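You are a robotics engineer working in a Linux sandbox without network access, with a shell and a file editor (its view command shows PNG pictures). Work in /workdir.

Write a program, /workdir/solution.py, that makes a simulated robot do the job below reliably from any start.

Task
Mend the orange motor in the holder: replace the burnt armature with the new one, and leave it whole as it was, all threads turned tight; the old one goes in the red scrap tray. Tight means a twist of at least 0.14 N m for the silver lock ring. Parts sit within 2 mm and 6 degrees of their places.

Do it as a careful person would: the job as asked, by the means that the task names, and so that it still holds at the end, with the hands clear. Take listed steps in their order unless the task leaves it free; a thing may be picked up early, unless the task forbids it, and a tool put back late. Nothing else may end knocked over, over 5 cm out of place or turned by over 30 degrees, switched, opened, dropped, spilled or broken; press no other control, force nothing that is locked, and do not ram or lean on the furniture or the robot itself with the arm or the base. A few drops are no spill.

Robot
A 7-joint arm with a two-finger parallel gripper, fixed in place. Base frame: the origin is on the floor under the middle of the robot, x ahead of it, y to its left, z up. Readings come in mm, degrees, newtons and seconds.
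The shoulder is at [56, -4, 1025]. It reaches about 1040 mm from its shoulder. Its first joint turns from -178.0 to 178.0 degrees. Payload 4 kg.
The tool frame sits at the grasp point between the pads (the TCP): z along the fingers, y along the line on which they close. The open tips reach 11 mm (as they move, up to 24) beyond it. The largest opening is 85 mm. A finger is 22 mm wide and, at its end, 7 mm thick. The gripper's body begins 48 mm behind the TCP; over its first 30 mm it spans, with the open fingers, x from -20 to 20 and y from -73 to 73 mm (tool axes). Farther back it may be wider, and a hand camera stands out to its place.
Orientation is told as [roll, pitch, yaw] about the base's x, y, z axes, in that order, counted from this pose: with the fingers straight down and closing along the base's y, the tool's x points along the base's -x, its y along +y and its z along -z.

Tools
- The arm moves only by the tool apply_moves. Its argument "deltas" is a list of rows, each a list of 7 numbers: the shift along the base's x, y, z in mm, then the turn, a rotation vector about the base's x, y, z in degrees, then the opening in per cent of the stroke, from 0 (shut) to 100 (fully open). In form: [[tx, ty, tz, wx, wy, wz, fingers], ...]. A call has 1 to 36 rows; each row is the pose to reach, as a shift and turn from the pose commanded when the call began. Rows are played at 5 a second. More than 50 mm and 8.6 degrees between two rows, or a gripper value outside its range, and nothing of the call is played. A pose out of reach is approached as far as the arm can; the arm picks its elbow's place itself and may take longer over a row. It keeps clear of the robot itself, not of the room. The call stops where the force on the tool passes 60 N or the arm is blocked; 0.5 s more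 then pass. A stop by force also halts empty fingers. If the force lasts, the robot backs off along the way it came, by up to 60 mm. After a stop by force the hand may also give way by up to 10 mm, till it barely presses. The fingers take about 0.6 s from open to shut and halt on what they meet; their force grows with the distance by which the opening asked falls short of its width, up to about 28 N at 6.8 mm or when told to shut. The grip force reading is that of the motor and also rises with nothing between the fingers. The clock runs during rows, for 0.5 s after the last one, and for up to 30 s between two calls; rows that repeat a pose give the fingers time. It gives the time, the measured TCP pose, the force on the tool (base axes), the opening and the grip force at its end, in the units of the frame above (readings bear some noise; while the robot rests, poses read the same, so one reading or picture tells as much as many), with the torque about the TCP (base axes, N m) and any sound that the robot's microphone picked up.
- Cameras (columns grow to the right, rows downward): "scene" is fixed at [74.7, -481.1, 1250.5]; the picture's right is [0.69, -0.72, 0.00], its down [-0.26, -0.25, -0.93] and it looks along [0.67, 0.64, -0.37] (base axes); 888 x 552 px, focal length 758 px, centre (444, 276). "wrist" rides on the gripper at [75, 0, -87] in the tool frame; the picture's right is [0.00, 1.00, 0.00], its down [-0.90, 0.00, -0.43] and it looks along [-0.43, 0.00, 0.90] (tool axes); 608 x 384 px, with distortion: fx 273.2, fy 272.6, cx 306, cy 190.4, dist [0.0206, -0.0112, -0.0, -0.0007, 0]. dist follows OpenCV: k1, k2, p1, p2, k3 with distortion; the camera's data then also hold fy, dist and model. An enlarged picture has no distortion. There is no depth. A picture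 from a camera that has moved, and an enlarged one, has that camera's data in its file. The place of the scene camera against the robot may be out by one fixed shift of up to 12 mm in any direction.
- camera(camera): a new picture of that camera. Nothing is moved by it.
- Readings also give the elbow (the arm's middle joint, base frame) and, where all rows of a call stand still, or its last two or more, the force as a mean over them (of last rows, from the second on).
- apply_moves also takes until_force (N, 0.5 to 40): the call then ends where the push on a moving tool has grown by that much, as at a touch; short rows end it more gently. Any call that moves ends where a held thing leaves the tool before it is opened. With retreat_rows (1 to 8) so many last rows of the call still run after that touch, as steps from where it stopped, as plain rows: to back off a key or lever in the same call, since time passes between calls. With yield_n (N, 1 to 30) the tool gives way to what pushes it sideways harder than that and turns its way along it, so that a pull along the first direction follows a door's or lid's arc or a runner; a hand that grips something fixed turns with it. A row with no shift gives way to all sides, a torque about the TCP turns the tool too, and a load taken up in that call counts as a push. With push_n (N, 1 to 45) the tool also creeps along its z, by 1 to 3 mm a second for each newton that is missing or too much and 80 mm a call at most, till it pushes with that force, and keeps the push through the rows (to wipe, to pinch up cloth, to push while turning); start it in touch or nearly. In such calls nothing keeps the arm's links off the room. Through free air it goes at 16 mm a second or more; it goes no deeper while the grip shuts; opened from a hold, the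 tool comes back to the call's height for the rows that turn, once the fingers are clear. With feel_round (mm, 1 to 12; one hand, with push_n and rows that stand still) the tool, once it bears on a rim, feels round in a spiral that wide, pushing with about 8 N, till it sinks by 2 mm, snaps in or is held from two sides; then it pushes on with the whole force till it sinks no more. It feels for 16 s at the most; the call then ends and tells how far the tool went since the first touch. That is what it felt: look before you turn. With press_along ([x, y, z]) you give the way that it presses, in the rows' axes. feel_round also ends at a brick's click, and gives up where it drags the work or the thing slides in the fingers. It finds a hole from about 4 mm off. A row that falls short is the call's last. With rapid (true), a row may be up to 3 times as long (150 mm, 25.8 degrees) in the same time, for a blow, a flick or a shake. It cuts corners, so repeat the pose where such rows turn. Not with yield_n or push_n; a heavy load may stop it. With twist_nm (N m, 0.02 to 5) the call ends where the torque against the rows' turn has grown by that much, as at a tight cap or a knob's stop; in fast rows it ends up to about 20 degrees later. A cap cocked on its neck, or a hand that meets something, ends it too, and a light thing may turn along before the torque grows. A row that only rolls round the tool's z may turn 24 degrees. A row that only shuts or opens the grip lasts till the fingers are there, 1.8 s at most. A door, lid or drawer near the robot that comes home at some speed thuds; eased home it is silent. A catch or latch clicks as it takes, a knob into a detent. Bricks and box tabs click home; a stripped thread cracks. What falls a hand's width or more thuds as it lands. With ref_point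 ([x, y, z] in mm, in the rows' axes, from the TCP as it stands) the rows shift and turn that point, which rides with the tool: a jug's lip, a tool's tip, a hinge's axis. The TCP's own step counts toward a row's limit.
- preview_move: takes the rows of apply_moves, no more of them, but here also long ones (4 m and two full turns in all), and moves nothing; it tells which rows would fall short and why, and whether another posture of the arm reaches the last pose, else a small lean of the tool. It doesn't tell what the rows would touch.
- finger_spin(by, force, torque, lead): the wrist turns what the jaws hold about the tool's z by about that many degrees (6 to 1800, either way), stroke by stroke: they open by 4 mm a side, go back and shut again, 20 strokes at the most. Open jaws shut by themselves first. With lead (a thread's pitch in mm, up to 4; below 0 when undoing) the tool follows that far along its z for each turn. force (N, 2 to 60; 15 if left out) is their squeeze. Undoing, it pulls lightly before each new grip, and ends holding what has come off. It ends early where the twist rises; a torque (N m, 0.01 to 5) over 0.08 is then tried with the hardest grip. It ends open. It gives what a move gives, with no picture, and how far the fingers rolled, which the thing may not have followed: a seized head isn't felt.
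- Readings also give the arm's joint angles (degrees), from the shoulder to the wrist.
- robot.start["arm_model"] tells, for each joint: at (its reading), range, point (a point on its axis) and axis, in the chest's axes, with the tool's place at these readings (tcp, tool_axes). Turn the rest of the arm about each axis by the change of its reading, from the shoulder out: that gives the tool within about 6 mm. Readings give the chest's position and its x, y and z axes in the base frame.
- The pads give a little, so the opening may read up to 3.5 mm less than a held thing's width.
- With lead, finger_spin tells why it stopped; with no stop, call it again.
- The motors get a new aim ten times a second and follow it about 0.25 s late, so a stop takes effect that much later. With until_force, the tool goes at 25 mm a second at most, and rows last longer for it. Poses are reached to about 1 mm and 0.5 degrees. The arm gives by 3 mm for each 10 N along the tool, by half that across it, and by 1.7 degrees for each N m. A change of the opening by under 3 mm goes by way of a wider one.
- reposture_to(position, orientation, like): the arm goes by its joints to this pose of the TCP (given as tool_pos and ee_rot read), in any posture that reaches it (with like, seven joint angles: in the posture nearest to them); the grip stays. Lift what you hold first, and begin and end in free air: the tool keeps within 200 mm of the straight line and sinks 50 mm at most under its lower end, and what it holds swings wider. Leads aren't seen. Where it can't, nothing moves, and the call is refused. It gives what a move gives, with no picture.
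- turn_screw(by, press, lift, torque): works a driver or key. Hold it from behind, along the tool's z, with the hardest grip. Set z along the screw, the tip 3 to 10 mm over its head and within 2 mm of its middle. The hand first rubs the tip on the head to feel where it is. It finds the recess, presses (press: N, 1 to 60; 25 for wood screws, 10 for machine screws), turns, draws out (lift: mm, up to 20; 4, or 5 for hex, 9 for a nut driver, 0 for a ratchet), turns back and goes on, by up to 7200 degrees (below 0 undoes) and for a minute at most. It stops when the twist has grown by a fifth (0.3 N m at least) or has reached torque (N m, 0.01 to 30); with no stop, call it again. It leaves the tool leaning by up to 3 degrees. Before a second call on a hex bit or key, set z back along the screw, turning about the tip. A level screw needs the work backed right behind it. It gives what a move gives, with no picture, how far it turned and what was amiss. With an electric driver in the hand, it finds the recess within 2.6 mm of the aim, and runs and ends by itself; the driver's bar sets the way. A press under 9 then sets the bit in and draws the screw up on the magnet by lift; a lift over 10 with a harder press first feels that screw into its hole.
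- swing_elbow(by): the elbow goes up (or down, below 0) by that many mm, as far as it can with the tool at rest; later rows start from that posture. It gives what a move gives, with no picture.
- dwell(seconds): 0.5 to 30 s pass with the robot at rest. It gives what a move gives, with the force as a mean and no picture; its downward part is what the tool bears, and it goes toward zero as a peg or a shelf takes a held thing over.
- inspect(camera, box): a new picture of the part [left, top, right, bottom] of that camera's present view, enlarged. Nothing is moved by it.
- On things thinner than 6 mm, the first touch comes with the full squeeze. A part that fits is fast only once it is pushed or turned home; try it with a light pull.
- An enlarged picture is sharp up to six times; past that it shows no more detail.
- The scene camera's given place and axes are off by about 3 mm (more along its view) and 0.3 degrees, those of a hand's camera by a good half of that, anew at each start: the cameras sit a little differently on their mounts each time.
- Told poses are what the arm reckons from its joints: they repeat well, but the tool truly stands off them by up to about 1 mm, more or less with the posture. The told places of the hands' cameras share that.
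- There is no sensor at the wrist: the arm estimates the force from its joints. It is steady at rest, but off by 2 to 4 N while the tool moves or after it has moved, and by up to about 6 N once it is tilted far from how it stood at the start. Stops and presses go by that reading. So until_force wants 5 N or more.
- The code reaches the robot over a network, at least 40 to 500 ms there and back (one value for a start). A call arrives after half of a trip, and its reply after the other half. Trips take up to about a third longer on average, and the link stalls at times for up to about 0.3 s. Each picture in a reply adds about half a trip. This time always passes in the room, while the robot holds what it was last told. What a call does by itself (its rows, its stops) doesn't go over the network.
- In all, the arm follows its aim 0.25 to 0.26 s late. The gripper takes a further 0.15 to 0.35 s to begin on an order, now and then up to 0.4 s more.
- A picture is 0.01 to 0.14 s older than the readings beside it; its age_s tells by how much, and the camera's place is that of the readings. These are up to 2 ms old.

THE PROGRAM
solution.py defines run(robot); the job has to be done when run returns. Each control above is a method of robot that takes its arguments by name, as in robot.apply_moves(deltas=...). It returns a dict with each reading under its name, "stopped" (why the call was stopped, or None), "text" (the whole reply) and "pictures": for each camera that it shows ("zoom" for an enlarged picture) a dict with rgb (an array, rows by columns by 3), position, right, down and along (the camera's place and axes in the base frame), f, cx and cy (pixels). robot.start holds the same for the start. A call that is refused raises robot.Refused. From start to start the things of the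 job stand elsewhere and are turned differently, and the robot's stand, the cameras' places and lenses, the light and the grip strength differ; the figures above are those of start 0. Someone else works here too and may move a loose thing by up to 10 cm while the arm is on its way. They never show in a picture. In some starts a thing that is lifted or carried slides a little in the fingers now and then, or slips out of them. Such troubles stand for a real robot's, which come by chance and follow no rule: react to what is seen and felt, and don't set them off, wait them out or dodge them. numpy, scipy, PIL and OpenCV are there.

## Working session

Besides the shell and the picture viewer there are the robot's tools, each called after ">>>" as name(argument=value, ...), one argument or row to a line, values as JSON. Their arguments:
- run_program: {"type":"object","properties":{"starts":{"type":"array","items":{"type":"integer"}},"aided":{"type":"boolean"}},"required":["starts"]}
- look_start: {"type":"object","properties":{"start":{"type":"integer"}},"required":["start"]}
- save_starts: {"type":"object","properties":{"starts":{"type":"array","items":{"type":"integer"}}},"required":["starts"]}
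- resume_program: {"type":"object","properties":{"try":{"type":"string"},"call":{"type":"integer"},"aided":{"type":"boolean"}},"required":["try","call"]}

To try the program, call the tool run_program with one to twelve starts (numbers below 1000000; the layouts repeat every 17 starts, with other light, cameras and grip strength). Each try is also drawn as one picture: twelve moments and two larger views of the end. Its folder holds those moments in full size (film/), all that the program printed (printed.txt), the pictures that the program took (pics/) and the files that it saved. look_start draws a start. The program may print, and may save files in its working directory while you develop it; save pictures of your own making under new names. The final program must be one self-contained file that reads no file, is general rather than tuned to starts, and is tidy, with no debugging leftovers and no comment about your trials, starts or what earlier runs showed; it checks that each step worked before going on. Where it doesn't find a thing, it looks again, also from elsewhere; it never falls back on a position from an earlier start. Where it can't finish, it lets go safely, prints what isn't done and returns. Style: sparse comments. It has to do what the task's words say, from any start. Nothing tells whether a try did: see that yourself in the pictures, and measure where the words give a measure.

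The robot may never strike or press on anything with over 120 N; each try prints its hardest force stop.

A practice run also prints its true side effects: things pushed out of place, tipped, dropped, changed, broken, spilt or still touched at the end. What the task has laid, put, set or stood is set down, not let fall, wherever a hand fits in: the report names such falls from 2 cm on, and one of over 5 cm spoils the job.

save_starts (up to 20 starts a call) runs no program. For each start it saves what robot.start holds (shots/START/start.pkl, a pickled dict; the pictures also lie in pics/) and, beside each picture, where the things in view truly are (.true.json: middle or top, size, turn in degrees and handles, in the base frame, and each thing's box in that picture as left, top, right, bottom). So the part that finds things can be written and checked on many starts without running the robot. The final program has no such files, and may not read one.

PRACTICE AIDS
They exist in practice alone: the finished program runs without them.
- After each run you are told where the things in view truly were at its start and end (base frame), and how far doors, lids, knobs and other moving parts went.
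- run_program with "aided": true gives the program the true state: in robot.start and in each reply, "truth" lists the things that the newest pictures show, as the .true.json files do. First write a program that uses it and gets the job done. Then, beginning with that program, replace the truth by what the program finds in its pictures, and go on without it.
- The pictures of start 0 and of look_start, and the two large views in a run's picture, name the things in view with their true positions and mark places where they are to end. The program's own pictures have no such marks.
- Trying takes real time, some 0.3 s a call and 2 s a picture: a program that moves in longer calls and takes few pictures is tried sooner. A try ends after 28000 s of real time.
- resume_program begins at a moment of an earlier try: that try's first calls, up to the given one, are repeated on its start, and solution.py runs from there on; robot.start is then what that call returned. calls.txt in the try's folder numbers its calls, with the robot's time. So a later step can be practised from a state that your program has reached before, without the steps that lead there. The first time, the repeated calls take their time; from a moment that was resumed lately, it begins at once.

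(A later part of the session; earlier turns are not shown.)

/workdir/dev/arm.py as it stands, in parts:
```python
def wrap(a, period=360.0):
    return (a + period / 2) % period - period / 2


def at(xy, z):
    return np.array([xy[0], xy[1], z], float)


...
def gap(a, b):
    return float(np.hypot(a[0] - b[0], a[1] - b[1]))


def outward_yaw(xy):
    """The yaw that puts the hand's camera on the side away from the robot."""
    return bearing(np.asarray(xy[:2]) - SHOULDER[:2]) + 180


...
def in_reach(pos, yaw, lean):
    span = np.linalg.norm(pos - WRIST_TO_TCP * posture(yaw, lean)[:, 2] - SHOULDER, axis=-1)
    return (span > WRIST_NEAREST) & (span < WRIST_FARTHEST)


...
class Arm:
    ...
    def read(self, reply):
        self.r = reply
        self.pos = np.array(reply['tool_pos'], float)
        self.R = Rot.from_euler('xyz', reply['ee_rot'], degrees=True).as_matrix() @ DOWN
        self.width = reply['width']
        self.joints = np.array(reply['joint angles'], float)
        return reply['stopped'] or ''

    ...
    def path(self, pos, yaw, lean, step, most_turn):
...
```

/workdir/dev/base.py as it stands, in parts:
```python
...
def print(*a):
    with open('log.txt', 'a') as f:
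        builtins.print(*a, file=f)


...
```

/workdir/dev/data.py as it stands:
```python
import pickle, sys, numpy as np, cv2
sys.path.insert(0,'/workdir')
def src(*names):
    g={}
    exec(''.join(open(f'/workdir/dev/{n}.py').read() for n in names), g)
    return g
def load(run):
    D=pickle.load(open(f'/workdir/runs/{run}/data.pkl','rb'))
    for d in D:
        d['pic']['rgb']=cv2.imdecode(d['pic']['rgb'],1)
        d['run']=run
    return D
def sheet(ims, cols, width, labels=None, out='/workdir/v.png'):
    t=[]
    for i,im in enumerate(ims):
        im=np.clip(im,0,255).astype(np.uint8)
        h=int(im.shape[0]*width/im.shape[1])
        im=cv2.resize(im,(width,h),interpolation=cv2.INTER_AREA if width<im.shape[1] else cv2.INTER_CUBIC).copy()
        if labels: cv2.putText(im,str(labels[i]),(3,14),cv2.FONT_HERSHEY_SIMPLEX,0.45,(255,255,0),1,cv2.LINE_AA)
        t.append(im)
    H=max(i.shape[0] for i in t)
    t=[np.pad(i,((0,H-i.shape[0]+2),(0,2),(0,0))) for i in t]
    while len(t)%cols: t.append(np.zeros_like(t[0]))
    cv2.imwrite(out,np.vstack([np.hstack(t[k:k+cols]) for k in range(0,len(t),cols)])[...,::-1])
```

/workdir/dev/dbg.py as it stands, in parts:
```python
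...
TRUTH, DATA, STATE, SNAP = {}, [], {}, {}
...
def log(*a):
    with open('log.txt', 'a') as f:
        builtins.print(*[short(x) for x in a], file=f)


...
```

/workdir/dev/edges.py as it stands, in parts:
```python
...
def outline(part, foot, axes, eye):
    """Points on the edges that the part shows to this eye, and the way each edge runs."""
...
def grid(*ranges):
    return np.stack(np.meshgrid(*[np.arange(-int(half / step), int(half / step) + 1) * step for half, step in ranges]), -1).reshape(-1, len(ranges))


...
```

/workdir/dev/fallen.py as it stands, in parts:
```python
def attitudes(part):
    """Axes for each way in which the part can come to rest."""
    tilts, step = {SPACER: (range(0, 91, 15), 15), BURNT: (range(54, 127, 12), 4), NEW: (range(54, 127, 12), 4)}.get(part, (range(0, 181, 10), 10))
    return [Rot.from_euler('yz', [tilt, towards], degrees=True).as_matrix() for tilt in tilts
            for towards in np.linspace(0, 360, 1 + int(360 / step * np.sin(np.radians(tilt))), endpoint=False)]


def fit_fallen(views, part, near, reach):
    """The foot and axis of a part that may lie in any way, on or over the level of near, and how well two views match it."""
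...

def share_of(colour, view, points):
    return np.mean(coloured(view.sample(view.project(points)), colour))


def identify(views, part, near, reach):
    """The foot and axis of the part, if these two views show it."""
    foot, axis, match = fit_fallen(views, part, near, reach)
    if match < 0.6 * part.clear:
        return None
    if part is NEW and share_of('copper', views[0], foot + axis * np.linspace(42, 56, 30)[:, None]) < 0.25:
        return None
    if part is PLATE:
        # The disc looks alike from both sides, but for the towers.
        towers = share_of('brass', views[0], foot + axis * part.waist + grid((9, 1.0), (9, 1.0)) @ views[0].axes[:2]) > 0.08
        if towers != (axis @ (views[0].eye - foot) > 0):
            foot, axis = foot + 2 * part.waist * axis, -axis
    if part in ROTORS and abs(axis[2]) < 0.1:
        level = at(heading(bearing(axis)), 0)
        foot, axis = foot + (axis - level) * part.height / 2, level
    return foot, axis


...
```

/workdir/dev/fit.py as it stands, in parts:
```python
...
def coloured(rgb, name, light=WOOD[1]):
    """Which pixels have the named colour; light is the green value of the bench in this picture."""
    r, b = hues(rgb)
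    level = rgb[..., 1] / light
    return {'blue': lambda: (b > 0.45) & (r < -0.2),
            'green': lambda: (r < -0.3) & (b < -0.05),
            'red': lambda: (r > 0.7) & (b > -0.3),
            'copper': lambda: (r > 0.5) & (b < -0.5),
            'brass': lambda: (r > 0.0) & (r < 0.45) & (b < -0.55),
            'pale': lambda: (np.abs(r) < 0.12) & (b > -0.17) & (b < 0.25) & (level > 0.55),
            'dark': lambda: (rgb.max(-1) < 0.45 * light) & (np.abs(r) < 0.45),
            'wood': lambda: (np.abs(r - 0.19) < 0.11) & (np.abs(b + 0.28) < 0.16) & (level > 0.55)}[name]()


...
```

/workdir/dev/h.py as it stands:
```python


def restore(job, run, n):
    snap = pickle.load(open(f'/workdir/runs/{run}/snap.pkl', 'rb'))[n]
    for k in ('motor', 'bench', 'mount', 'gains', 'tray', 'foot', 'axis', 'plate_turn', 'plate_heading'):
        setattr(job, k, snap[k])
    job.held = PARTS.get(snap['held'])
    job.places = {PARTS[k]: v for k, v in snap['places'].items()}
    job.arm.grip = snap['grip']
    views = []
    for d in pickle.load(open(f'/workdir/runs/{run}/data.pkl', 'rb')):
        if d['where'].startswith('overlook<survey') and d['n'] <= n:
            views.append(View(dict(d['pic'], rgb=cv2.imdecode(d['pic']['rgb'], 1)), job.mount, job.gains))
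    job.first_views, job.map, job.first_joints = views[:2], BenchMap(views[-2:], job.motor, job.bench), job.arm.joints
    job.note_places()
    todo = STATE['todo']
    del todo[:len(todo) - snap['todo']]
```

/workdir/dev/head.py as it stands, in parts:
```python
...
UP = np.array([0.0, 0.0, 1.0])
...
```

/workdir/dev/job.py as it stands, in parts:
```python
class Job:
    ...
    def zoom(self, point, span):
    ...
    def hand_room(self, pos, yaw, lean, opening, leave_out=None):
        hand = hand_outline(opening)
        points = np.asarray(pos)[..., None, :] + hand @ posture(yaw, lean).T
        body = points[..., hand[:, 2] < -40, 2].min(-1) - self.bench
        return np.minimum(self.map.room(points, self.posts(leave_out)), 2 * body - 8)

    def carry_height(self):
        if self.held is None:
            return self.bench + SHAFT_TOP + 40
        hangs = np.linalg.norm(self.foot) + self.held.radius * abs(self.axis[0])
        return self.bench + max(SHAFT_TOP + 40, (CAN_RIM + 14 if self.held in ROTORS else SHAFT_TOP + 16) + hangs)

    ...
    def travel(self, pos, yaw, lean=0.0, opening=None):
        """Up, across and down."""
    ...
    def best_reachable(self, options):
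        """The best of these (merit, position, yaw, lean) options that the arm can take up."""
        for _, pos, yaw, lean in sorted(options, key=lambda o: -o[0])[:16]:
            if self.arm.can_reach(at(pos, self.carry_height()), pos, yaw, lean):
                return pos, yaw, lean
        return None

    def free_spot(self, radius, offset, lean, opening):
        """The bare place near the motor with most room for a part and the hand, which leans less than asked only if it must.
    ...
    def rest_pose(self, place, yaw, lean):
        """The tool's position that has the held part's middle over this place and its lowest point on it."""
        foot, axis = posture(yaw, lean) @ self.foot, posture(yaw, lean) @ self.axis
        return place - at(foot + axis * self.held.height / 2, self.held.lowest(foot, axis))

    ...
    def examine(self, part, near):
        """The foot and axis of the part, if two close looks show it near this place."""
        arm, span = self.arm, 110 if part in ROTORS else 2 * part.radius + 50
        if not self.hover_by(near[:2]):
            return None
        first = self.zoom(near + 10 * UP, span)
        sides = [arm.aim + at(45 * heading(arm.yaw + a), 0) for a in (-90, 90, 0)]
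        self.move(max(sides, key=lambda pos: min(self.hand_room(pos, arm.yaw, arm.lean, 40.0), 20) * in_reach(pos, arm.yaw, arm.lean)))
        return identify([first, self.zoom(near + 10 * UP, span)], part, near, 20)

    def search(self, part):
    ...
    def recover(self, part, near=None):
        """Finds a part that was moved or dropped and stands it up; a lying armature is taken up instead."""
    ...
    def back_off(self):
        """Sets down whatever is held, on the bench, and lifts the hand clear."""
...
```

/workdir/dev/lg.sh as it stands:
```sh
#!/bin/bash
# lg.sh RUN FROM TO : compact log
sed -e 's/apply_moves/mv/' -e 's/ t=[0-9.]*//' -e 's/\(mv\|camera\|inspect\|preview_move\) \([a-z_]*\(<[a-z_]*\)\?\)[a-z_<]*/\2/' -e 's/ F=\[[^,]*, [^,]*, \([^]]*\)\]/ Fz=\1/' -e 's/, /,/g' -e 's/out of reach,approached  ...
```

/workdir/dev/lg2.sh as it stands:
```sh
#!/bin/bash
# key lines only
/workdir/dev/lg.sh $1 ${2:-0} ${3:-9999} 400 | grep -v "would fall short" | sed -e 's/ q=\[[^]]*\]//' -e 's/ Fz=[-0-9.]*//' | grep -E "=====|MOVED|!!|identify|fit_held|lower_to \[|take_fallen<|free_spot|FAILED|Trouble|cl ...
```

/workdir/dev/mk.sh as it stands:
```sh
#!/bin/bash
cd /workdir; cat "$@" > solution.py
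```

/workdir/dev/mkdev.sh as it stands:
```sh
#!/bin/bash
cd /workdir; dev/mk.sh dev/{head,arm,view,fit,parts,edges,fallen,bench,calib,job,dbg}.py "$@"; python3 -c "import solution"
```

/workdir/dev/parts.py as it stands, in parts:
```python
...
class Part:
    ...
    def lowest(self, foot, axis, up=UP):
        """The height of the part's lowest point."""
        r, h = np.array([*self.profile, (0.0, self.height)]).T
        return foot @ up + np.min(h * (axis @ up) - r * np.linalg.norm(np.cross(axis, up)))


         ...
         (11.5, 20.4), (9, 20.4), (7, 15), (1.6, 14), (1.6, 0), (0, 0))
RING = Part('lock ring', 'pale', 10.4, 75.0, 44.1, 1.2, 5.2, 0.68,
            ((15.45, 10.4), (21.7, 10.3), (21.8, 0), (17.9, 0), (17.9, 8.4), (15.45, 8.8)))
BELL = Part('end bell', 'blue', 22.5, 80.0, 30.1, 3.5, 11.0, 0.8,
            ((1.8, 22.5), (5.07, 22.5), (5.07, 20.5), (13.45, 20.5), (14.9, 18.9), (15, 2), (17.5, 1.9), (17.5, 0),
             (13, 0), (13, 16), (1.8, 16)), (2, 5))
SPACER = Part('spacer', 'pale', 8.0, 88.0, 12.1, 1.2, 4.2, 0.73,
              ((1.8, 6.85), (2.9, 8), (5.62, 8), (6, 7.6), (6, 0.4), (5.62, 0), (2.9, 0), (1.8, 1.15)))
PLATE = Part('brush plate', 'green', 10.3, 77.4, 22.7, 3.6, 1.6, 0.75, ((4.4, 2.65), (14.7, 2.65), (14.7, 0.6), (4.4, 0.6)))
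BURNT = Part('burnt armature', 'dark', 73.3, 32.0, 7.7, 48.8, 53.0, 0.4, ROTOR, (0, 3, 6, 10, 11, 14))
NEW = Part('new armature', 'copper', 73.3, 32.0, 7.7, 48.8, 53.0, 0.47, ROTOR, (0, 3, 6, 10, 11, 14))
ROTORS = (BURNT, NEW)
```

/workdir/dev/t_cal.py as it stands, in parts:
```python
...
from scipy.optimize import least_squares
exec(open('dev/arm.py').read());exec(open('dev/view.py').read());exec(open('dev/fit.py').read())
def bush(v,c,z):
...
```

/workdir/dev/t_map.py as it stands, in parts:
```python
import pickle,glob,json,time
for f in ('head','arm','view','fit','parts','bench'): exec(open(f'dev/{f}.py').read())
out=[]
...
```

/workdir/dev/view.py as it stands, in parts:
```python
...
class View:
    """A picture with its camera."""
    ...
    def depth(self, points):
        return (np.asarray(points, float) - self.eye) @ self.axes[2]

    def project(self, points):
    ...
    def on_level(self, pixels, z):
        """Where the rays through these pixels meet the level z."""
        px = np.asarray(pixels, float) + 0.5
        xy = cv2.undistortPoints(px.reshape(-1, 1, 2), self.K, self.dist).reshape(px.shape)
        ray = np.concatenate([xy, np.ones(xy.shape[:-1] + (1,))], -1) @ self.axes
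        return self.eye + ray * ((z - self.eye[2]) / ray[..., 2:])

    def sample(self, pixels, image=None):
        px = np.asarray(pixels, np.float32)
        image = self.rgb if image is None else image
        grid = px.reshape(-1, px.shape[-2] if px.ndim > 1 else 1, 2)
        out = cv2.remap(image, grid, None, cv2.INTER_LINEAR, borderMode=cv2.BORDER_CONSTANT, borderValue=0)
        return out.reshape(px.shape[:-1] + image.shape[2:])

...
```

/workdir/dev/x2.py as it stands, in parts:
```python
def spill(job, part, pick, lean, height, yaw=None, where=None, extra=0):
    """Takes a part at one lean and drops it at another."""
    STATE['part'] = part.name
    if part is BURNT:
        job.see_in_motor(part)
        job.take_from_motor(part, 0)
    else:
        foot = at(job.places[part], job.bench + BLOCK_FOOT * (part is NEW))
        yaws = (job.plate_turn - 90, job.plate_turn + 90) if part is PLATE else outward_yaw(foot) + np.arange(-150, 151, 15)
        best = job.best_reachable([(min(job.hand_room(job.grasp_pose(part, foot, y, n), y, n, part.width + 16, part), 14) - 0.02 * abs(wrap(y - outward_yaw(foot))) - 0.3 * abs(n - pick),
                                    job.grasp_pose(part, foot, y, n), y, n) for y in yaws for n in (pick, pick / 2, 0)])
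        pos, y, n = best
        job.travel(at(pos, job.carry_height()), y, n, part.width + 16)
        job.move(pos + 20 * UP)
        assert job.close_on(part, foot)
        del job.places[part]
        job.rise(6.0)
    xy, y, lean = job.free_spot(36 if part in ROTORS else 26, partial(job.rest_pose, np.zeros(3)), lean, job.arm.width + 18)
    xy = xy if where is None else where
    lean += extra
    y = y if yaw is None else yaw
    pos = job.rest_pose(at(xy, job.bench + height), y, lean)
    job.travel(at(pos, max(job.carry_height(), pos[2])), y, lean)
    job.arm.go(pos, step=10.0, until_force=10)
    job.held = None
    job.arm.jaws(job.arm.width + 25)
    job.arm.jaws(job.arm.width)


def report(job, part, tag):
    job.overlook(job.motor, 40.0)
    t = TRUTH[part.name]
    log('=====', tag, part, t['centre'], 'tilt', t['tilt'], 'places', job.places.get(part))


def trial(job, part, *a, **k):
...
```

View /workdir/v.png

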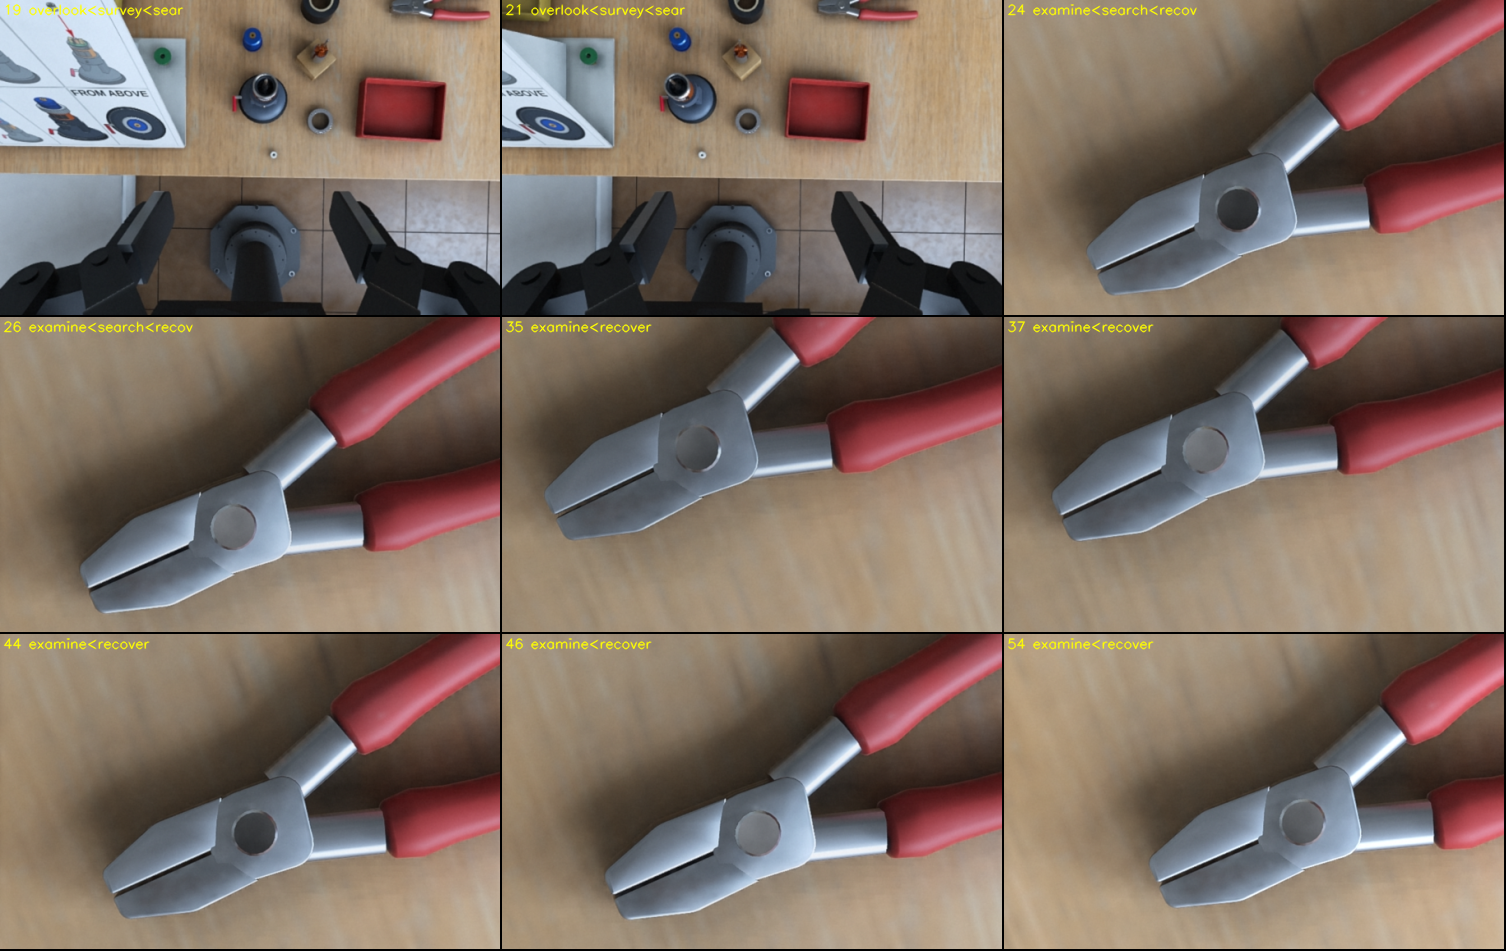

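```bash
cd /workdir; cat dev/t_fallen.py; cat > dev/t_ident.py <<'EOF'
import sys; sys.path.insert(0,'/workdir/dev')
from data import *
from multiprocessing import Pool
g=src('head','arm','view','fit','parts','edges','fallen','bench','calib','job'); globals().update(g)
cases=[]
for run,ns in [('021_start120',(28,51,79,103)),('022_start120',(0,1,2,-1)),('023_start120',(0,1,2)),('024_start120',(0,1,3))]:
    D=[d for d in load(run) if d['where'].startswith('examine')]
    P=list(zip(D[::2],D[1::2]))
    for k in ns:
        cases.append(P[k] if k<10 else next(p for p in P if p[0]['n']==k))
def work(a):
    i,pi=a; part=(RING,BELL,SPACER,PLATE,NEW,BURNT)[pi]
    d=cases[i]; V=[View(x['pic'],x['mount'],x['gains']) for x in d]
    h,w=V[0].rgb.shape[:2]
    near=V[0].on_level(np.array([w/2,h/2]),d[0]['bench']+10); near[2]=d[0]['bench']
    foot,axis,m=fit_fallen(V,part,near,20)
    pts,_=outline(part,foot,Rot.align_vectors([axis],[UP])[0].as_matrix(),V[0].eye)
    mask=cv2.fillConvexPoly(np.zeros((h,w),np.uint8),cv2.convexHull(np.round(V[0].project(pts)).astype(np.int32)),1)>0
    sh=coloured(V[0].rgb[mask],part.colour).mean(); wood=coloured(V[0].rgb[mask],'wood').mean()
    t=min(d[0]['truth'].items(),key=lambda kv:gap(kv[1]['centre'],near))
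    return i,(t[0] if gap(t[1]['centre'],near)<25 else '-'),part.name,round(m/part.clear,2),round(sh,2),round(wood,2),round(axis[2],2),round(part.lowest(foot,axis)-near[2],1)
cv2.setNumThreads(1)
with Pool() as p: R=p.map(work,[(i,k) for i in range(len(cases)) for k in range(6)])
for i in range(len(cases)):
    rs=[r for r in R if r[0]==i]
    print(i,rs[0][1][:9].ljust(9),' | '.join(('*' if r[1]==r[2] else ' ')+f"{r[2][:4]} {r[3]:.2f} c{r[4]:.2f} z{r[6]:.1f} h{r[7]:.0f}" for r in rs))
EOF
nproc; time OMP_NUM_THREADS=1 python3 dev/t_ident.py
```

```text
import sys,time; sys.path.insert(0,'/workdir/dev')
from data import *
g=src('head','arm','view','fit','parts','edges','fallen'); 
import re
code=open('/workdir/dev/fallen.py').read().replace("    return max((refine(*guess) for guess in kept), key=lambda r: r[0])[1:]","    return sorted((refine(*guess) for guess in kept), key=lambda r: -r[0])")
exec(code,g); globals().update(g)
PARTS={p.name:p for p in (RING,BELL,SPACER,PLATE,NEW,BURNT)}
def tilt(a): return np.degrees(np.arccos(np.clip(a[2],-1,1)))
def test(pair,part,near,reach=16):
    views=[View(d['pic'],d['mount'],d['gains']) for d in pair]
    t=time.time(); R=fit_fallen(views,part,at(near,pair[0]['bench']),reach)
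    s,f,a,m=R[0]
    alt=next((r for r in R if r[2]@a<0.8),None)
    T=pair[-1]['truth'].get(part.name,{})
    print(pair[0]['run'],pair[0]['n'],part.name,'| mid',np.round(f+a*part.height/2,1),'tilt %.0f head %.0f low %.1f share %.2f s %.0f'%(tilt(a),bearing(a),part.lowest(f,a),m/part.clear,s),
          '| alt',alt and '%.0f s %.0f'%(tilt(alt[2]),alt[0]),'| true',T.get('centre'),T.get('tilt'),'%.0fs'%(time.time()-t))
    im=views[0].rgb.copy()
    ax=Rot.align_vectors([a],[UP])[0].as_matrix()
    for p in views[0].project(outline(part,f,ax,views[0].eye)[0]): cv2.circle(im,tuple(int(x) for x in p),2,(255,255,0),-1)
    return im
if __name__=='__main__':
    ims=[]
    for run in sys.argv[1:]:
        S=[d for d in load(run) if d['where']=='']
        for k in range(0,len(S)-1,2):
            part=PARTS[S[k]['part']]
            ims.append(test(S[k:k+2],part,np.array(S[k+1]['truth'][part.name]['centre'][:2])+[6,-5]))
    sheet(ims,3,500)
2
0 end bell   lock 0.55 c0.01 z-1.0 h8 | *end  0.98 c0.94 z-1.0 h-2 |  spac 0.59 c0.00 z0.8 h-8 |  brus 0.88 c0.00 z1.0 h0 |  new  0.36 c0.02 z-0.2 h14 |  burn 0.42 c0.01 z-0.2 h14
1 end bell   lock 0.55 c0.03 z0.1 h-1 | *end  0.87 c0.81 z-0.1 h-3 |  spac 0.68 c0.00 z0.1 h14 |  brus 0.90 c0.00 z-0.1 h-1 |  new  0.39 c0.00 z0.1 h2 |  burn 0.45 c0.00 z0.1 h2
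2 end bell   lock 0.63 c0.01 z1.0 h-2 | *end  1.00 c0.88 z1.0 h0 |  spac 0.83 c0.01 z0.9 h11 |  brus 0.91 c0.00 z1.0 h19 |  new  0.33 c0.00 z-0.2 h1 |  burn 0.38 c0.01 z-0.2 h1
3 spacer     lock 0.38 c0.15 z-0.0 h-1 |  end  0.26 c0.00 z-1.0 h1 | *spac 1.09 c0.92 z1.0 h-0 |  brus 0.52 c0.06 z0.0 h-2 |  new  0.42 c0.00 z0.0 h-6 |  burn 0.50 c0.03 z0.0 h-6
4 lock ring *lock 1.00 c0.45 z-1.0 h-0 |  end  0.43 c0.00 z1.0 h-1 |  spac 0.63 c0.57 z0.2 h-2 |  brus 0.50 c0.00 z1.0 h1 |  new  0.25 c0.00 z0.6 h-1 |  burn 0.30 c0.15 z0.6 h-1
5 lock ring *lock 0.96 c0.46 z-1.0 h-0 |  end  0.47 c0.00 z1.0 h2 |  spac 0.55 c0.53 z-0.1 h-3 |  brus 0.55 c0.00 z1.0 h8 |  new  0.26 c0.00 z-0.1 h11 |  burn 0.31 c0.14 z-0.1 h11
6 lock ring *lock 0.79 c0.85 z0.0 h1 |  end  0.29 c0.00 z-0.0 h21 |  spac 0.57 c0.99 z0.4 h29 |  brus 0.62 c0.00 z0.0 h16 |  new  0.33 c0.00 z-0.6 h10 |  burn 0.39 c0.00 z-0.6 h10
7 brush pla  lock 0.44 c0.01 z-0.9 h-5 |  end  0.46 c0.00 z-1.0 h6 |  spac 0.63 c0.00 z-0.0 h-1 | *brus 1.02 c0.70 z1.0 h-2 |  new  0.33 c0.00 z-0.4 h-2 |  burn 0.39 c0.08 z-0.4 h-2
8 -          lock 0.56 c0.17 z-0.1 h5 |  end  0.45 c0.00 z-0.2 h2 |  spac 0.83 c0.89 z0.1 h6 |  brus 0.73 c0.00 z-0.2 h21 |  new  0.60 c0.00 z-0.6 h10 |  burn 0.70 c0.12 z-0.6 h10
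9 lock ring *lock 0.87 c0.83 z0.0 h2 |  end  0.29 c0.00 z0.2 h5 |  spac 0.51 c0.02 z-0.0 h21 |  brus 0.61 c0.00 z-0.0 h9 |  new  0.31 c0.00 z0.1 h13 |  burn 0.37 c0.02 z0.1 h13
10 brush pla  lock 0.54 c0.01 z1.0 h-12 |  end  0.36 c0.00 z0.1 h-1 |  spac 0.73 c0.00 z0.1 h1 | *brus 1.06 c0.70 z1.0 h-2 |  new  0.30 c0.00 z0.2 h-1 |  burn 0.35 c0.04 z0.2 h-1
11 -          lock 0.48 c0.81 z0.0 h-1 |  end  0.47 c0.00 z0.1 h-1 |  spac 0.80 c0.92 z-0.2 h2 |  brus 0.65 c0.00 z0.2 h7 |  new  0.55 c0.00 z-0.6 h0 |  burn 0.65 c0.17 z-0.6 h0
12 -          lock 0.51 c0.17 z0.0 h18 |  end  0.47 c0.00 z-0.1 h-3 |  spac 0.79 c0.79 z0.0 h6 |  brus 0.74 c0.00 z0.1 h2 |  new  0.54 c0.00 z-0.1 h-1 |  burn 0.64 c0.22 z-0.1 h-1
13 -          lock 0.47 c0.89 z-0.1 h2 |  end  0.43 c0.00 z-0.2 h-1 |  spac 0.69 c0.90 z-0.2 h10 |  brus 0.85 c0.00 z-0.1 h6 |  new  0.55 c0.00 z-0.4 h7 |  burn 0.65 c0.05 z-0.4 h7
real	8m4.241s
user	15m29.724s
sys	0m1.325s
```

```bash
cd /workdir; python3 - <<'EOF'
p='dev/fallen.py'; s=open(p).read()
old=s[s.index("def identify("):s.index("    if part is PLATE:\n        # The disc")]
new='''def own_colour(view, part, foot, axis):
    """How much of the part's outline, and of a band round it, has the part's colour."""
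    points, _ = outline(part, foot, Rot.align_vectors([axis], [UP])[0].as_matrix(), view.eye)
    corners = cv2.convexHull(np.round(view.project(points)).astype(np.int32))
    inside = cv2.fillConvexPoly(np.zeros(view.rgb.shape[:2], np.uint8), corners, 1) > 0
    away = cv2.distanceTransform((~inside).astype(np.uint8), cv2.DIST_L2, 3) * view.depth(foot) / view.K[0, 0]
    own = coloured(view.rgb, part.colour)
    return [own[mask].sum() / (mask.sum() + 1) for mask in (inside, (away > 1) & (away < 5))]


def identify(views, part, near, reach):
    """The foot and axis of the part, if these two views show it."""
    foot, axis, match = fit_fallen(views, part, near, reach)
    inside, around = own_colour(views[0], part, foot, axis)
    if match < 0.7 * part.clear or inside < (0.1 if part is NEW else 0.28) or part is SPACER and around > 0.3:
        return None
'''
s=s.replace(old,new)
s=s.replace("def share_of(colour, view, points):\n    return np.mean(coloured(view.sample(view.project(points)), colour))\n\n\n","")
s=s.replace("""        towers = share_of('brass', views[0], foot + axis * part.waist + grid((9, 1.0), (9, 1.0)) @ views[0].axes[:2]) > 0.08
""","""        middle = views[0].project(foot + axis * part.waist + grid((9, 1.0), (9, 1.0)) @ views[0].axes[:2])
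        towers = np.mean(coloured(views[0].sample(middle), 'brass')) > 0.08
""")
s=s.replace("""    tilts, step = {SPACER: (range(0, 91, 15), 15), BURNT: (range(54, 127, 12), 4), NEW: (range(54, 127, 12), 4)}.get(part, (range(0, 181, 10), 10))
""","""    tilts = {SPACER: range(0, 91, 15), PLATE: range(0, 51, 10)}.get(part, range(54, 127, 12) if part in ROTORS else range(0, 181, 10))
    step = 4 if part in ROTORS else tilts.step
""")
open(p,'w').write(s)
EOF
cat > dev/t_ident.py <<'EOF'
import sys; sys.path.insert(0,'/workdir/dev')
from data import *
from multiprocessing import Pool
g=src('head','arm','view','fit','parts','edges','fallen','bench','calib','job'); globals().update(g)
PARTS={p.name:p for p in (RING,BELL,SPACER,PLATE,NEW,BURNT)}
cases=[]
for run,ns in [('023_start120',(0,)),('024_start120',(0,1,3)),('021_start120',(-1,))]:
    D=[d for d in load(run) if d['where'].startswith('examine')]
    P=list(zip(D[::2],D[1::2]))
    cases+=[(P[k],'spacer') for k in ns]
S=[d for d in load('019_start120') if d['where']=='']
cases+=[(S[k:k+2],S[k]['part']) for k in range(0,len(S)-1,2)]
def work(i):
    d,name=cases[i]; part=PARTS[name]; V=[View(x['pic'],x['mount'],x['gains']) for x in d]
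    h,w=V[0].rgb.shape[:2]
    near=V[0].on_level(np.array([w/2,h/2]),d[0]['bench']+10); near[2]=d[0]['bench']
    foot,axis,m=fit_fallen(V,part,near,20)
    t=min(d[1]['truth'].items(),key=lambda kv:gap(kv[1]['centre'],near))
    return i,(t[0] if gap(t[1]['centre'],near)<25 else '-'),part.name,round(m/part.clear,2),np.round(own_colour(V[0],part,foot,axis),2),round(axis[2],2),t[1].get('tilt')
cv2.setNumThreads(1)
with Pool() as p:
    for r in p.map(work,range(len(cases))): print(*r)
EOF
time OMP_NUM_THREADS=1 python3 dev/t_ident.py
```

```text
0 - spacer 0.83 [0.89 0.51] 0.15 0
1 - spacer 0.8 [0.92 0.29] -0.16 0
2 - spacer 0.79 [0.79 0.31] 0.04 0
3 - spacer 0.69 [0.89 0.93] -0.18 0
4 spacer spacer 1.09 [0.92 0.  ] 1.0 180
5 lock ring lock ring 0.96 [0.39 0.04] -1.0 180
6 end bell end bell 0.82 [0.83 0.  ] -0.03 92
7 spacer spacer 1.11 [0.92 0.  ] 1.0 0
8 new armature new armature 0.98 [0.19 0.  ] 0.07 90
9 burnt armature burnt armature 1.36 [0.49 0.1 ] 0.03 92
real	0m57.964s
user	1m15.744s
sys	0m0.314s
```

```bash
cd /workdir; python3 - <<'EOF'
p='dev/fallen.py'; s=open(p).read()
s=s.replace("    if match < 0.7 * part.clear or inside < (0.1 if part is NEW else 0.28) or part is SPACER and around > 0.3:",
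"    if match < (0.8 if part in ROTORS else 0.7) * part.clear or inside < (0.1 if part is NEW else 0.28) or part is SPACER and around > 0.15:")
open(p,'w').write(s)
p='dev/x2.py'; s=open(p).read()
old=s[s.index("    xy, y, lean = job.free_spot("):s.index("    job.travel(at(pos, max(job.carry_height(), pos[2])), y, lean)")]
new='''    if where is None:
        xy, y, lean = job.free_spot(36 if part in ROTORS else 26, partial(job.rest_pose, np.zeros(3)), lean, job.arm.width + 18)
        pos = job.rest_pose(at(xy, job.bench + height), y, lean)
    else:
        poses = [(job.rest_pose(at(where, job.bench + height), y, lean), y) for y in outward_yaw(where) + np.arange(-120, 121, 15)]
        pos, y, lean = job.best_reachable([(min(job.hand_room(p, y, lean, job.arm.width + 25), 12) - 0.01 * abs(wrap(y - outward_yaw(where))), p, y, lean) for p, y in poses if in_reach(p, y, lean)])
'''
s=s.replace(old,new)
open(p,'w').write(s)
EOF
cat > dev/x3.py <<'EOF'


def dev_main(job, todo):
    restore(job, '018_start120', 104)
    trial(job, PLATE, -36, 100, 32, where=(690, -200))
    trial(job, RING, -36, 90, 22, where=(680, -230))
EOF
dev/mkdev.sh dev/h.py dev/x2.py dev/x3.py
```

```text
(no output)
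```

>>> resume_program(
  try="018_start120",
  call=104,
  aided=true,
)

```text
start 120: the program ran to its end; ended at 627 s after 100 calls; force stops 0; side effects: none; picture: runs/025_start120/film.png
truly, at the start (base frame, mm): new armature middle [646.0, -83.0, 802.0], turned -56.0 degrees; blue end bell middle [580.0, 5.0, 851.0], turned -90.0 degrees; silver lock ring middle [580.0, 5.0, 840.0], turned -90.0 degrees; red scrap tray top [560.0, -230.0, 764.0], turned -93.0 degrees; red scrap tray middle [560.0, -230.0, 772.0], turned -93.0 degrees; beech block middle [646.0, -83.0, 770.0], turned -48.0 degrees; insulating tape middle [745.0, -90.0, 769.0], turned 90.0 degrees
truly, at the end (base frame, mm): new armature middle [646.0, -83.0, 802.0], turned -56.0 degrees; green brush plate middle [718.0, -209.0, 765.0], turned -110.0 degrees; cream shaft spacer middle [481.0, -15.0, 764.0], turned -134.0 degrees; blue end bell middle [681.0, 25.0, 771.0], turned -90.0 degrees; silver lock ring middle [638.0, -199.0, 765.0], turned 150.0 degrees; burnt armature middle [580.0, 5.0, 829.0], turned -90.0 degrees; red scrap tray top [559.0, -230.0, 764.0], turned -93.0 degrees; beech block middle [646.0, -83.0, 770.0], turned -48.0 degrees; red scrap tray middle [559.0, -230.0, 772.0], turned -93.0 degrees; insulating tape middle [745.0, -90.0, 769.0], turned 90.0 degrees
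truly, parts that move: flat parts box lid turns from 0 (shut) to 170 (open) degrees: -0 at the start, -0 to -0 on the way, -0 at the end
```

```bash
cd /workdir; dev/lg2.sh 025_start120
```

```text
0 start  [None] pos=[451.8,-107.9,1051.9] rot=[24.8,-179.2] w=85.1 MOVED new armature [646.0,-83.0,802.0] yaw -56.0 tilt 0 MOVED brush plate [690.0,-175.0,765.0] yaw -89.
11  [brush plate] pos=[669.6,-193.6,855.2] rot=[80.7,-19.3] w=22.8 !! stopped in row 8: TOUCH HELD brush plate [0.1,-0.2,22.7] tilt 99
12  [brush plate] pos=[669.2,-193.5,855.7] rot=[80.4,-18.9] w=47.9 MOVED brush plate [718.0,-209.0,765.0] yaw -110.0 tilt 0
===== dropped brush plate [718.0,-209.0,765.0] tilt 0 places None
17 travel<overlook [brush plate] pos=[448.9,23.1,1050.1] rot=[25.1,-178.8] w=85.1 MOVED leaflet [586.0,352.0,893.0] yaw -90.0 tilt 0
   > clues ['brush plate'] [[716.69,-206.77],[715.69,-206.27],[753.19,-264.27],[753.19,-264.27],[749.69,-89.77],[749.69,-91.77]]
   > identify ['brush plate'] [[717.39,-209.39,757.87],[-0.01,0.03,1.0]]
   > fit_outline ['brush plate'] [[717.61,-209.01,760.07],0.76]
===== recovered brush plate [718.0,-209.0,765.0] tilt 0 places [717.39,-209.39]
38  [lock ring] pos=[663.5,-218.2,836.0] rot=[89.3,132.6] w=43.9 !! stopped in row 10: TOUCH HELD lock ring [-1.8,-0.5,19.7] tilt 104
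39  [lock ring] pos=[663.6,-218.0,836.3] rot=[89.7,153.2] w=69.3 MOVED lock ring [638.0,-199.0,765.0] yaw 150.0 tilt 180
===== dropped lock ring [638.0,-199.0,765.0] tilt 180 places None
   > clues ['lock ring'] [[639.69,-200.27],[640.19,-196.77],[752.19,-273.77],[751.19,-231.77],[749.19,-89.77],[749.19,-107.77],[587.69,16.23],[481.19,-15.77],[481.19,-15.
   > identify ['lock ring'] None
   > identify ['lock ring'] None
   > identify ['lock ring'] None
   > identify ['lock ring'] None
   > identify ['lock ring'] None
   > clues ['lock ring'] [[668.69,279.73],[662.19,281.23],[575.69,314.73],[611.69,12.73],[613.69,3.73]]
   > identify ['lock ring'] None
   > clues ['lock ring'] [[638.69,-204.77],[637.69,-205.27],[510.69,161.23],[561.69,-294.77],[560.69,-297.27],[592.69,64.23],[611.69,-16.77],[726.69,-116.77],[616.19,-14.
   > identify ['lock ring'] None
   > identify ['lock ring'] None
   > identify ['lock ring'] None
   > identify ['lock ring'] None
===== TROUBLE the lock ring is not to be found
===== recovered lock ring [638.0,-199.0,765.0] tilt 180 places None
DONE
```

```bash
cd /workdir; grep -h "fit_fallen" runs/025_start120/log.txt | cut -c1-120; dev/lg.sh 025_start120 8 12 200 | cut -c1-200;  dev/lg.sh 025_start120 35 39 200 | cut -c1-200; python3 - <<'EOF'
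import sys; sys.path.insert(0,'/workdir/dev')
from data import *
D=load('025_start120')
sel=[d for d in D if d['where'].startswith(('overlook<survey','examine')) and d['n']>40][:6]
sheet([d['pic']['rgb'] for d in sel],3,500,[f"{d['n']} {d['where'][:20]}" for d in sel])
EOF
```

```text
   > fit_fallen ['brush plate'] [[717.39, -209.39, 757.87], [-0.01, 0.03, 1.0], 0.78]
   > fit_fallen ['lock ring'] [[637.29, -199.1, 771.26], [0.03, -0.02, -1.0], 0.67]
   > fit_fallen ['lock ring'] [[754.64, -260.69, 794.23], [0.99, -0.0, -0.13], 0.37]
   > fit_fallen ['lock ring'] [[744.36, -235.5, 776.04], [-0.91, 0.01, 0.42], 0.39]
   > fit_fallen ['lock ring'] [[747.7, -88.82, 787.11], [-0.13, -0.08, -0.99], 0.47]
   > fit_fallen ['lock ring'] [[579.3, 4.31, 848.27], [0.0, 0.03, -1.0], 0.61]
   > fit_fallen ['lock ring'] [[605.83, 1.74, 795.78], [0.94, -0.16, 0.31], 0.25]
   > fit_fallen ['lock ring'] [[514.24, 145.36, 781.47], [-0.31, 0.93, 0.18], 0.43]
   > fit_fallen ['lock ring'] [[583.25, -285.45, 791.93], [-0.11, -0.98, 0.16], 0.38]
   > fit_fallen ['lock ring'] [[597.84, 48.48, 789.23], [-0.58, -0.8, -0.19], 0.24]
   > fit_fallen ['lock ring'] [[587.82, -26.71, 788.18], [-0.02, 1.0, 0.08], 0.27]
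8 rise [brush plate] pos=[689.9,-175.2,909.3] rot=[-0.2,0.3,-179.0] Fz=0.6 w=22.8 q=[-16,54,-1,45,1,80,16] HELD brush plate [-0.0,-0.1,22.3] tilt 0
   > best_reachable [] [[668.81,-193.45,801.93],162.82,100]
10 travel [brush plate] pos=[668.6,-193.3,909.1] rot=[179.6,79.7,-17.8] Fz=-2.3 w=22.8 q=[-40,77,-27,120,20,-107,31] HELD brush plate [-0.1,-1.0,22.5] tilt 100
11  [brush plate] pos=[669.6,-193.6,855.2] rot=[178.0,80.7,-19.3] Fz=0.8 w=22.8 q=[-38,84,-24,115,22,-108,30] !! stopped in row 8: TOUCH HELD brush plate [0.1,-0.2,22.7] tilt 99
12  [brush plate] pos=[669.2,-193.5,855.7] rot=[178.5,80.4,-18.9] Fz=2.1 w=47.9 q=[-38,84,-24,115,22,-108,30] MOVED brush plate [718.0,-209.0,765.0] yaw -110.0 tilt 0
36 travel [lock ring] pos=[654.0,-207.9,913.7] rot=[-1.3,81.1,149.6] Fz=-2.4 w=43.9 q=[-4,54,8,128,-18,-80,-7] HELD lock ring [-1.7,-0.3,19.8] tilt 96
37 travel [lock ring] pos=[664.0,-217.9,913.1] rot=[-97.1,89.9,48.2] Fz=-1.7 w=43.9 q=[-1,61,8,122,-30,-90,-8] HELD lock ring [-1.1,0.0,19.5] tilt 105
38  [lock ring] pos=[663.5,-218.2,836.0] rot=[-12.7,89.3,132.6] Fz=-0.5 w=43.9 q=[-2,73,7,117,-31,-94,-10] !! stopped in row 10: TOUCH HELD lock ring [-1.8,-0.5,19.7] tilt 104
39  [lock ring] pos=[663.6,-218.0,836.3] rot=[7.8,89.7,153.2] Fz=2.3 w=69.3 q=[-2,73,7,117,-31,-94,-10] MOVED lock ring [638.0,-199.0,765.0] yaw 150.0 tilt 180
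```

View /workdir/v.png

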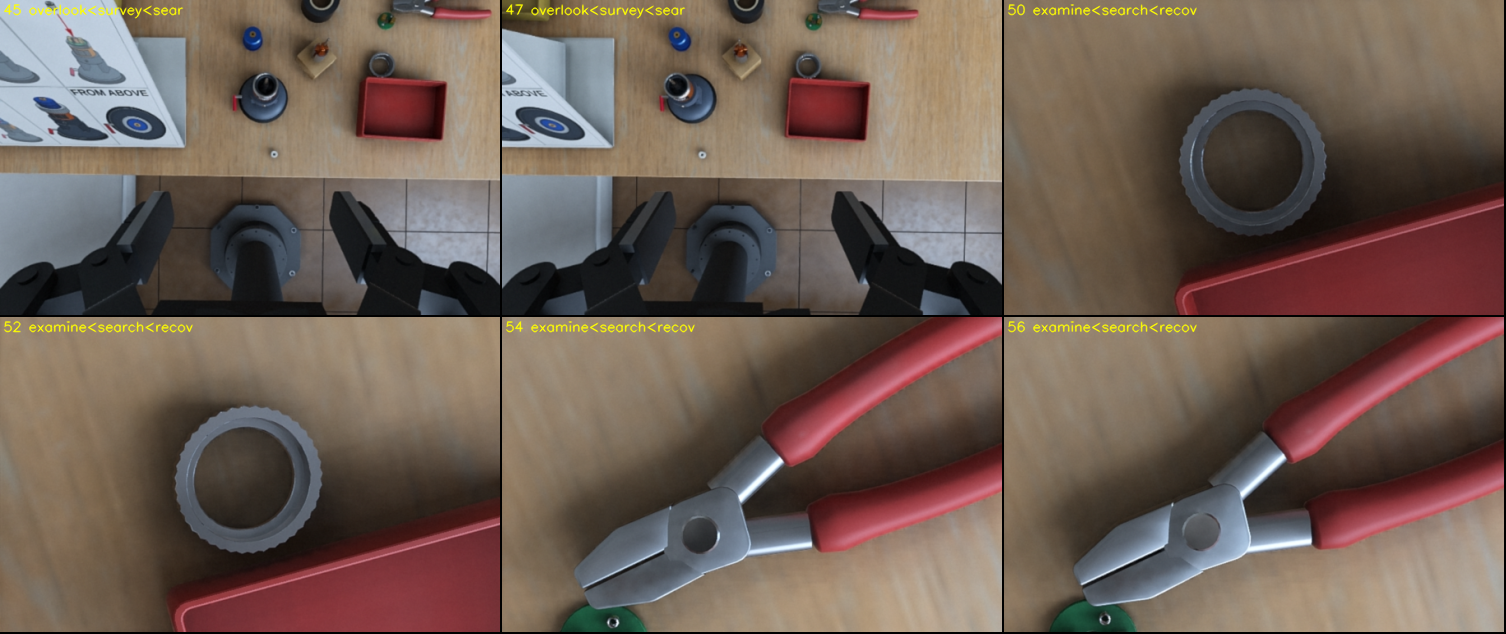

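```bash
cd /workdir; python3 - <<'EOF'
p='dev/view.py'; s=open(p).read()
print([f for f in ('view','fit') if "'pale': lambda" in open(f'dev/{f}.py').read()])
p='dev/fit.py'; s=open(p).read()
s=s.replace("""            'pale': lambda: (np.abs(r) < 0.12) & (b > -0.17) & (b < 0.25) & (level > 0.55),
""","""            'grey': lambda: (np.abs(r) < 0.12) & (b > -0.17) & (b < 0.25) & (level > 0.33),
            'pale': lambda: coloured(rgb, 'grey', light) & (level > 0.55),
""")
open(p,'w').write(s)
p='dev/parts.py'; s=open(p).read()
s=s.replace("Part('lock ring', 'pale'","Part('lock ring', 'grey'")
open(p,'w').write(s)
p='dev/fallen.py'; s=open(p).read()
s=s.replace("    inside, around = own_colour(views[0], part, foot, axis)\n","    inside, around = max(own_colour(view, part, foot, axis) for view in views)\n")
open(p,'w').write(s)
p='dev/job.py'; s=open(p).read()
s=s.replace("""        return identify([first, self.zoom(near + 10 * UP, span)], part, near, 20)
""","""        found = identify([first, self.zoom(near + 10 * UP, span)], part, near, 20)
        # The bare rim of the can looks much like the ring.
        return None if found and part is RING and gap(found[0], self.motor) < 2.5 and abs(found[1][2]) > 0.99 else found
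""")
open(p,'w').write(s)
EOF
cat > dev/x3.py <<'EOF'


def upset(job, part, tries):
    for pick, lean, height in tries:
        spill(job, part, pick, lean, height)
        report(job, part, 'dropped')
        t = TRUTH[part.name]
        if t['tilt'] > 40:
            break
        job.places[part] = np.array(t['centre'][:2]) + [-0.3, 0.2]
        job.plate_turn = t['yaw'] if part is PLATE else job.plate_turn
    try:
        job.recover(part)
    except Trouble as e:
        log('===== TROUBLE', str(e))
        job.back_off()
    report(job, part, 'recovered')


def dev_main(job, todo):
    restore(job, '018_start120', 104)
    upset(job, PLATE, [(-44, 62, 20), (50, -50, 2), (-44, 62, 2), (50, -50, 30)])
    upset(job, RING, [(-30, 62, 14), (-30, 62, 30)])
EOF
dev/mkdev.sh dev/h.py dev/x2.py dev/x3.py
```

```text
['fit']
```

>>> resume_program(
  try="018_start120",
  call=104,
  aided=true,
)

```text
start 120: the program ran to its end; ended at 815 s after 203 calls; force stops 0; side effects: none; picture: runs/026_start120/film.png
truly, at the start (base frame, mm): new armature middle [646.0, -83.0, 802.0], turned -56.0 degrees; blue end bell middle [580.0, 5.0, 851.0], turned -90.0 degrees; silver lock ring middle [580.0, 5.0, 840.0], turned -90.0 degrees; red scrap tray top [560.0, -230.0, 764.0], turned -93.0 degrees; red scrap tray middle [560.0, -230.0, 772.0], turned -93.0 degrees; beech block middle [646.0, -83.0, 770.0], turned -48.0 degrees; insulating tape middle [745.0, -90.0, 769.0], turned 90.0 degrees
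truly, at the end (base frame, mm): new armature middle [646.0, -83.0, 802.0], turned -56.0 degrees; green brush plate middle [502.0, -61.0, 765.0], turned -12.0 degrees; cream shaft spacer middle [481.0, -15.0, 764.0], turned -134.0 degrees; blue end bell middle [681.0, 25.0, 771.0], turned -90.0 degrees; silver lock ring middle [560.0, -86.0, 765.0], turned 144.0 degrees; burnt armature middle [580.0, 5.0, 829.0], turned -90.0 degrees; red scrap tray top [560.0, -230.0, 764.0], turned -93.0 degrees; beech block middle [646.0, -83.0, 770.0], turned -48.0 degrees; red scrap tray middle [560.0, -230.0, 772.0], turned -93.0 degrees; insulating tape middle [745.0, -90.0, 769.0], turned 90.0 degrees
truly, parts that move: flat parts box lid turns from 0 (shut) to 170 (open) degrees: -0 at the start, -0 to -0 on the way, -0 at the end
```

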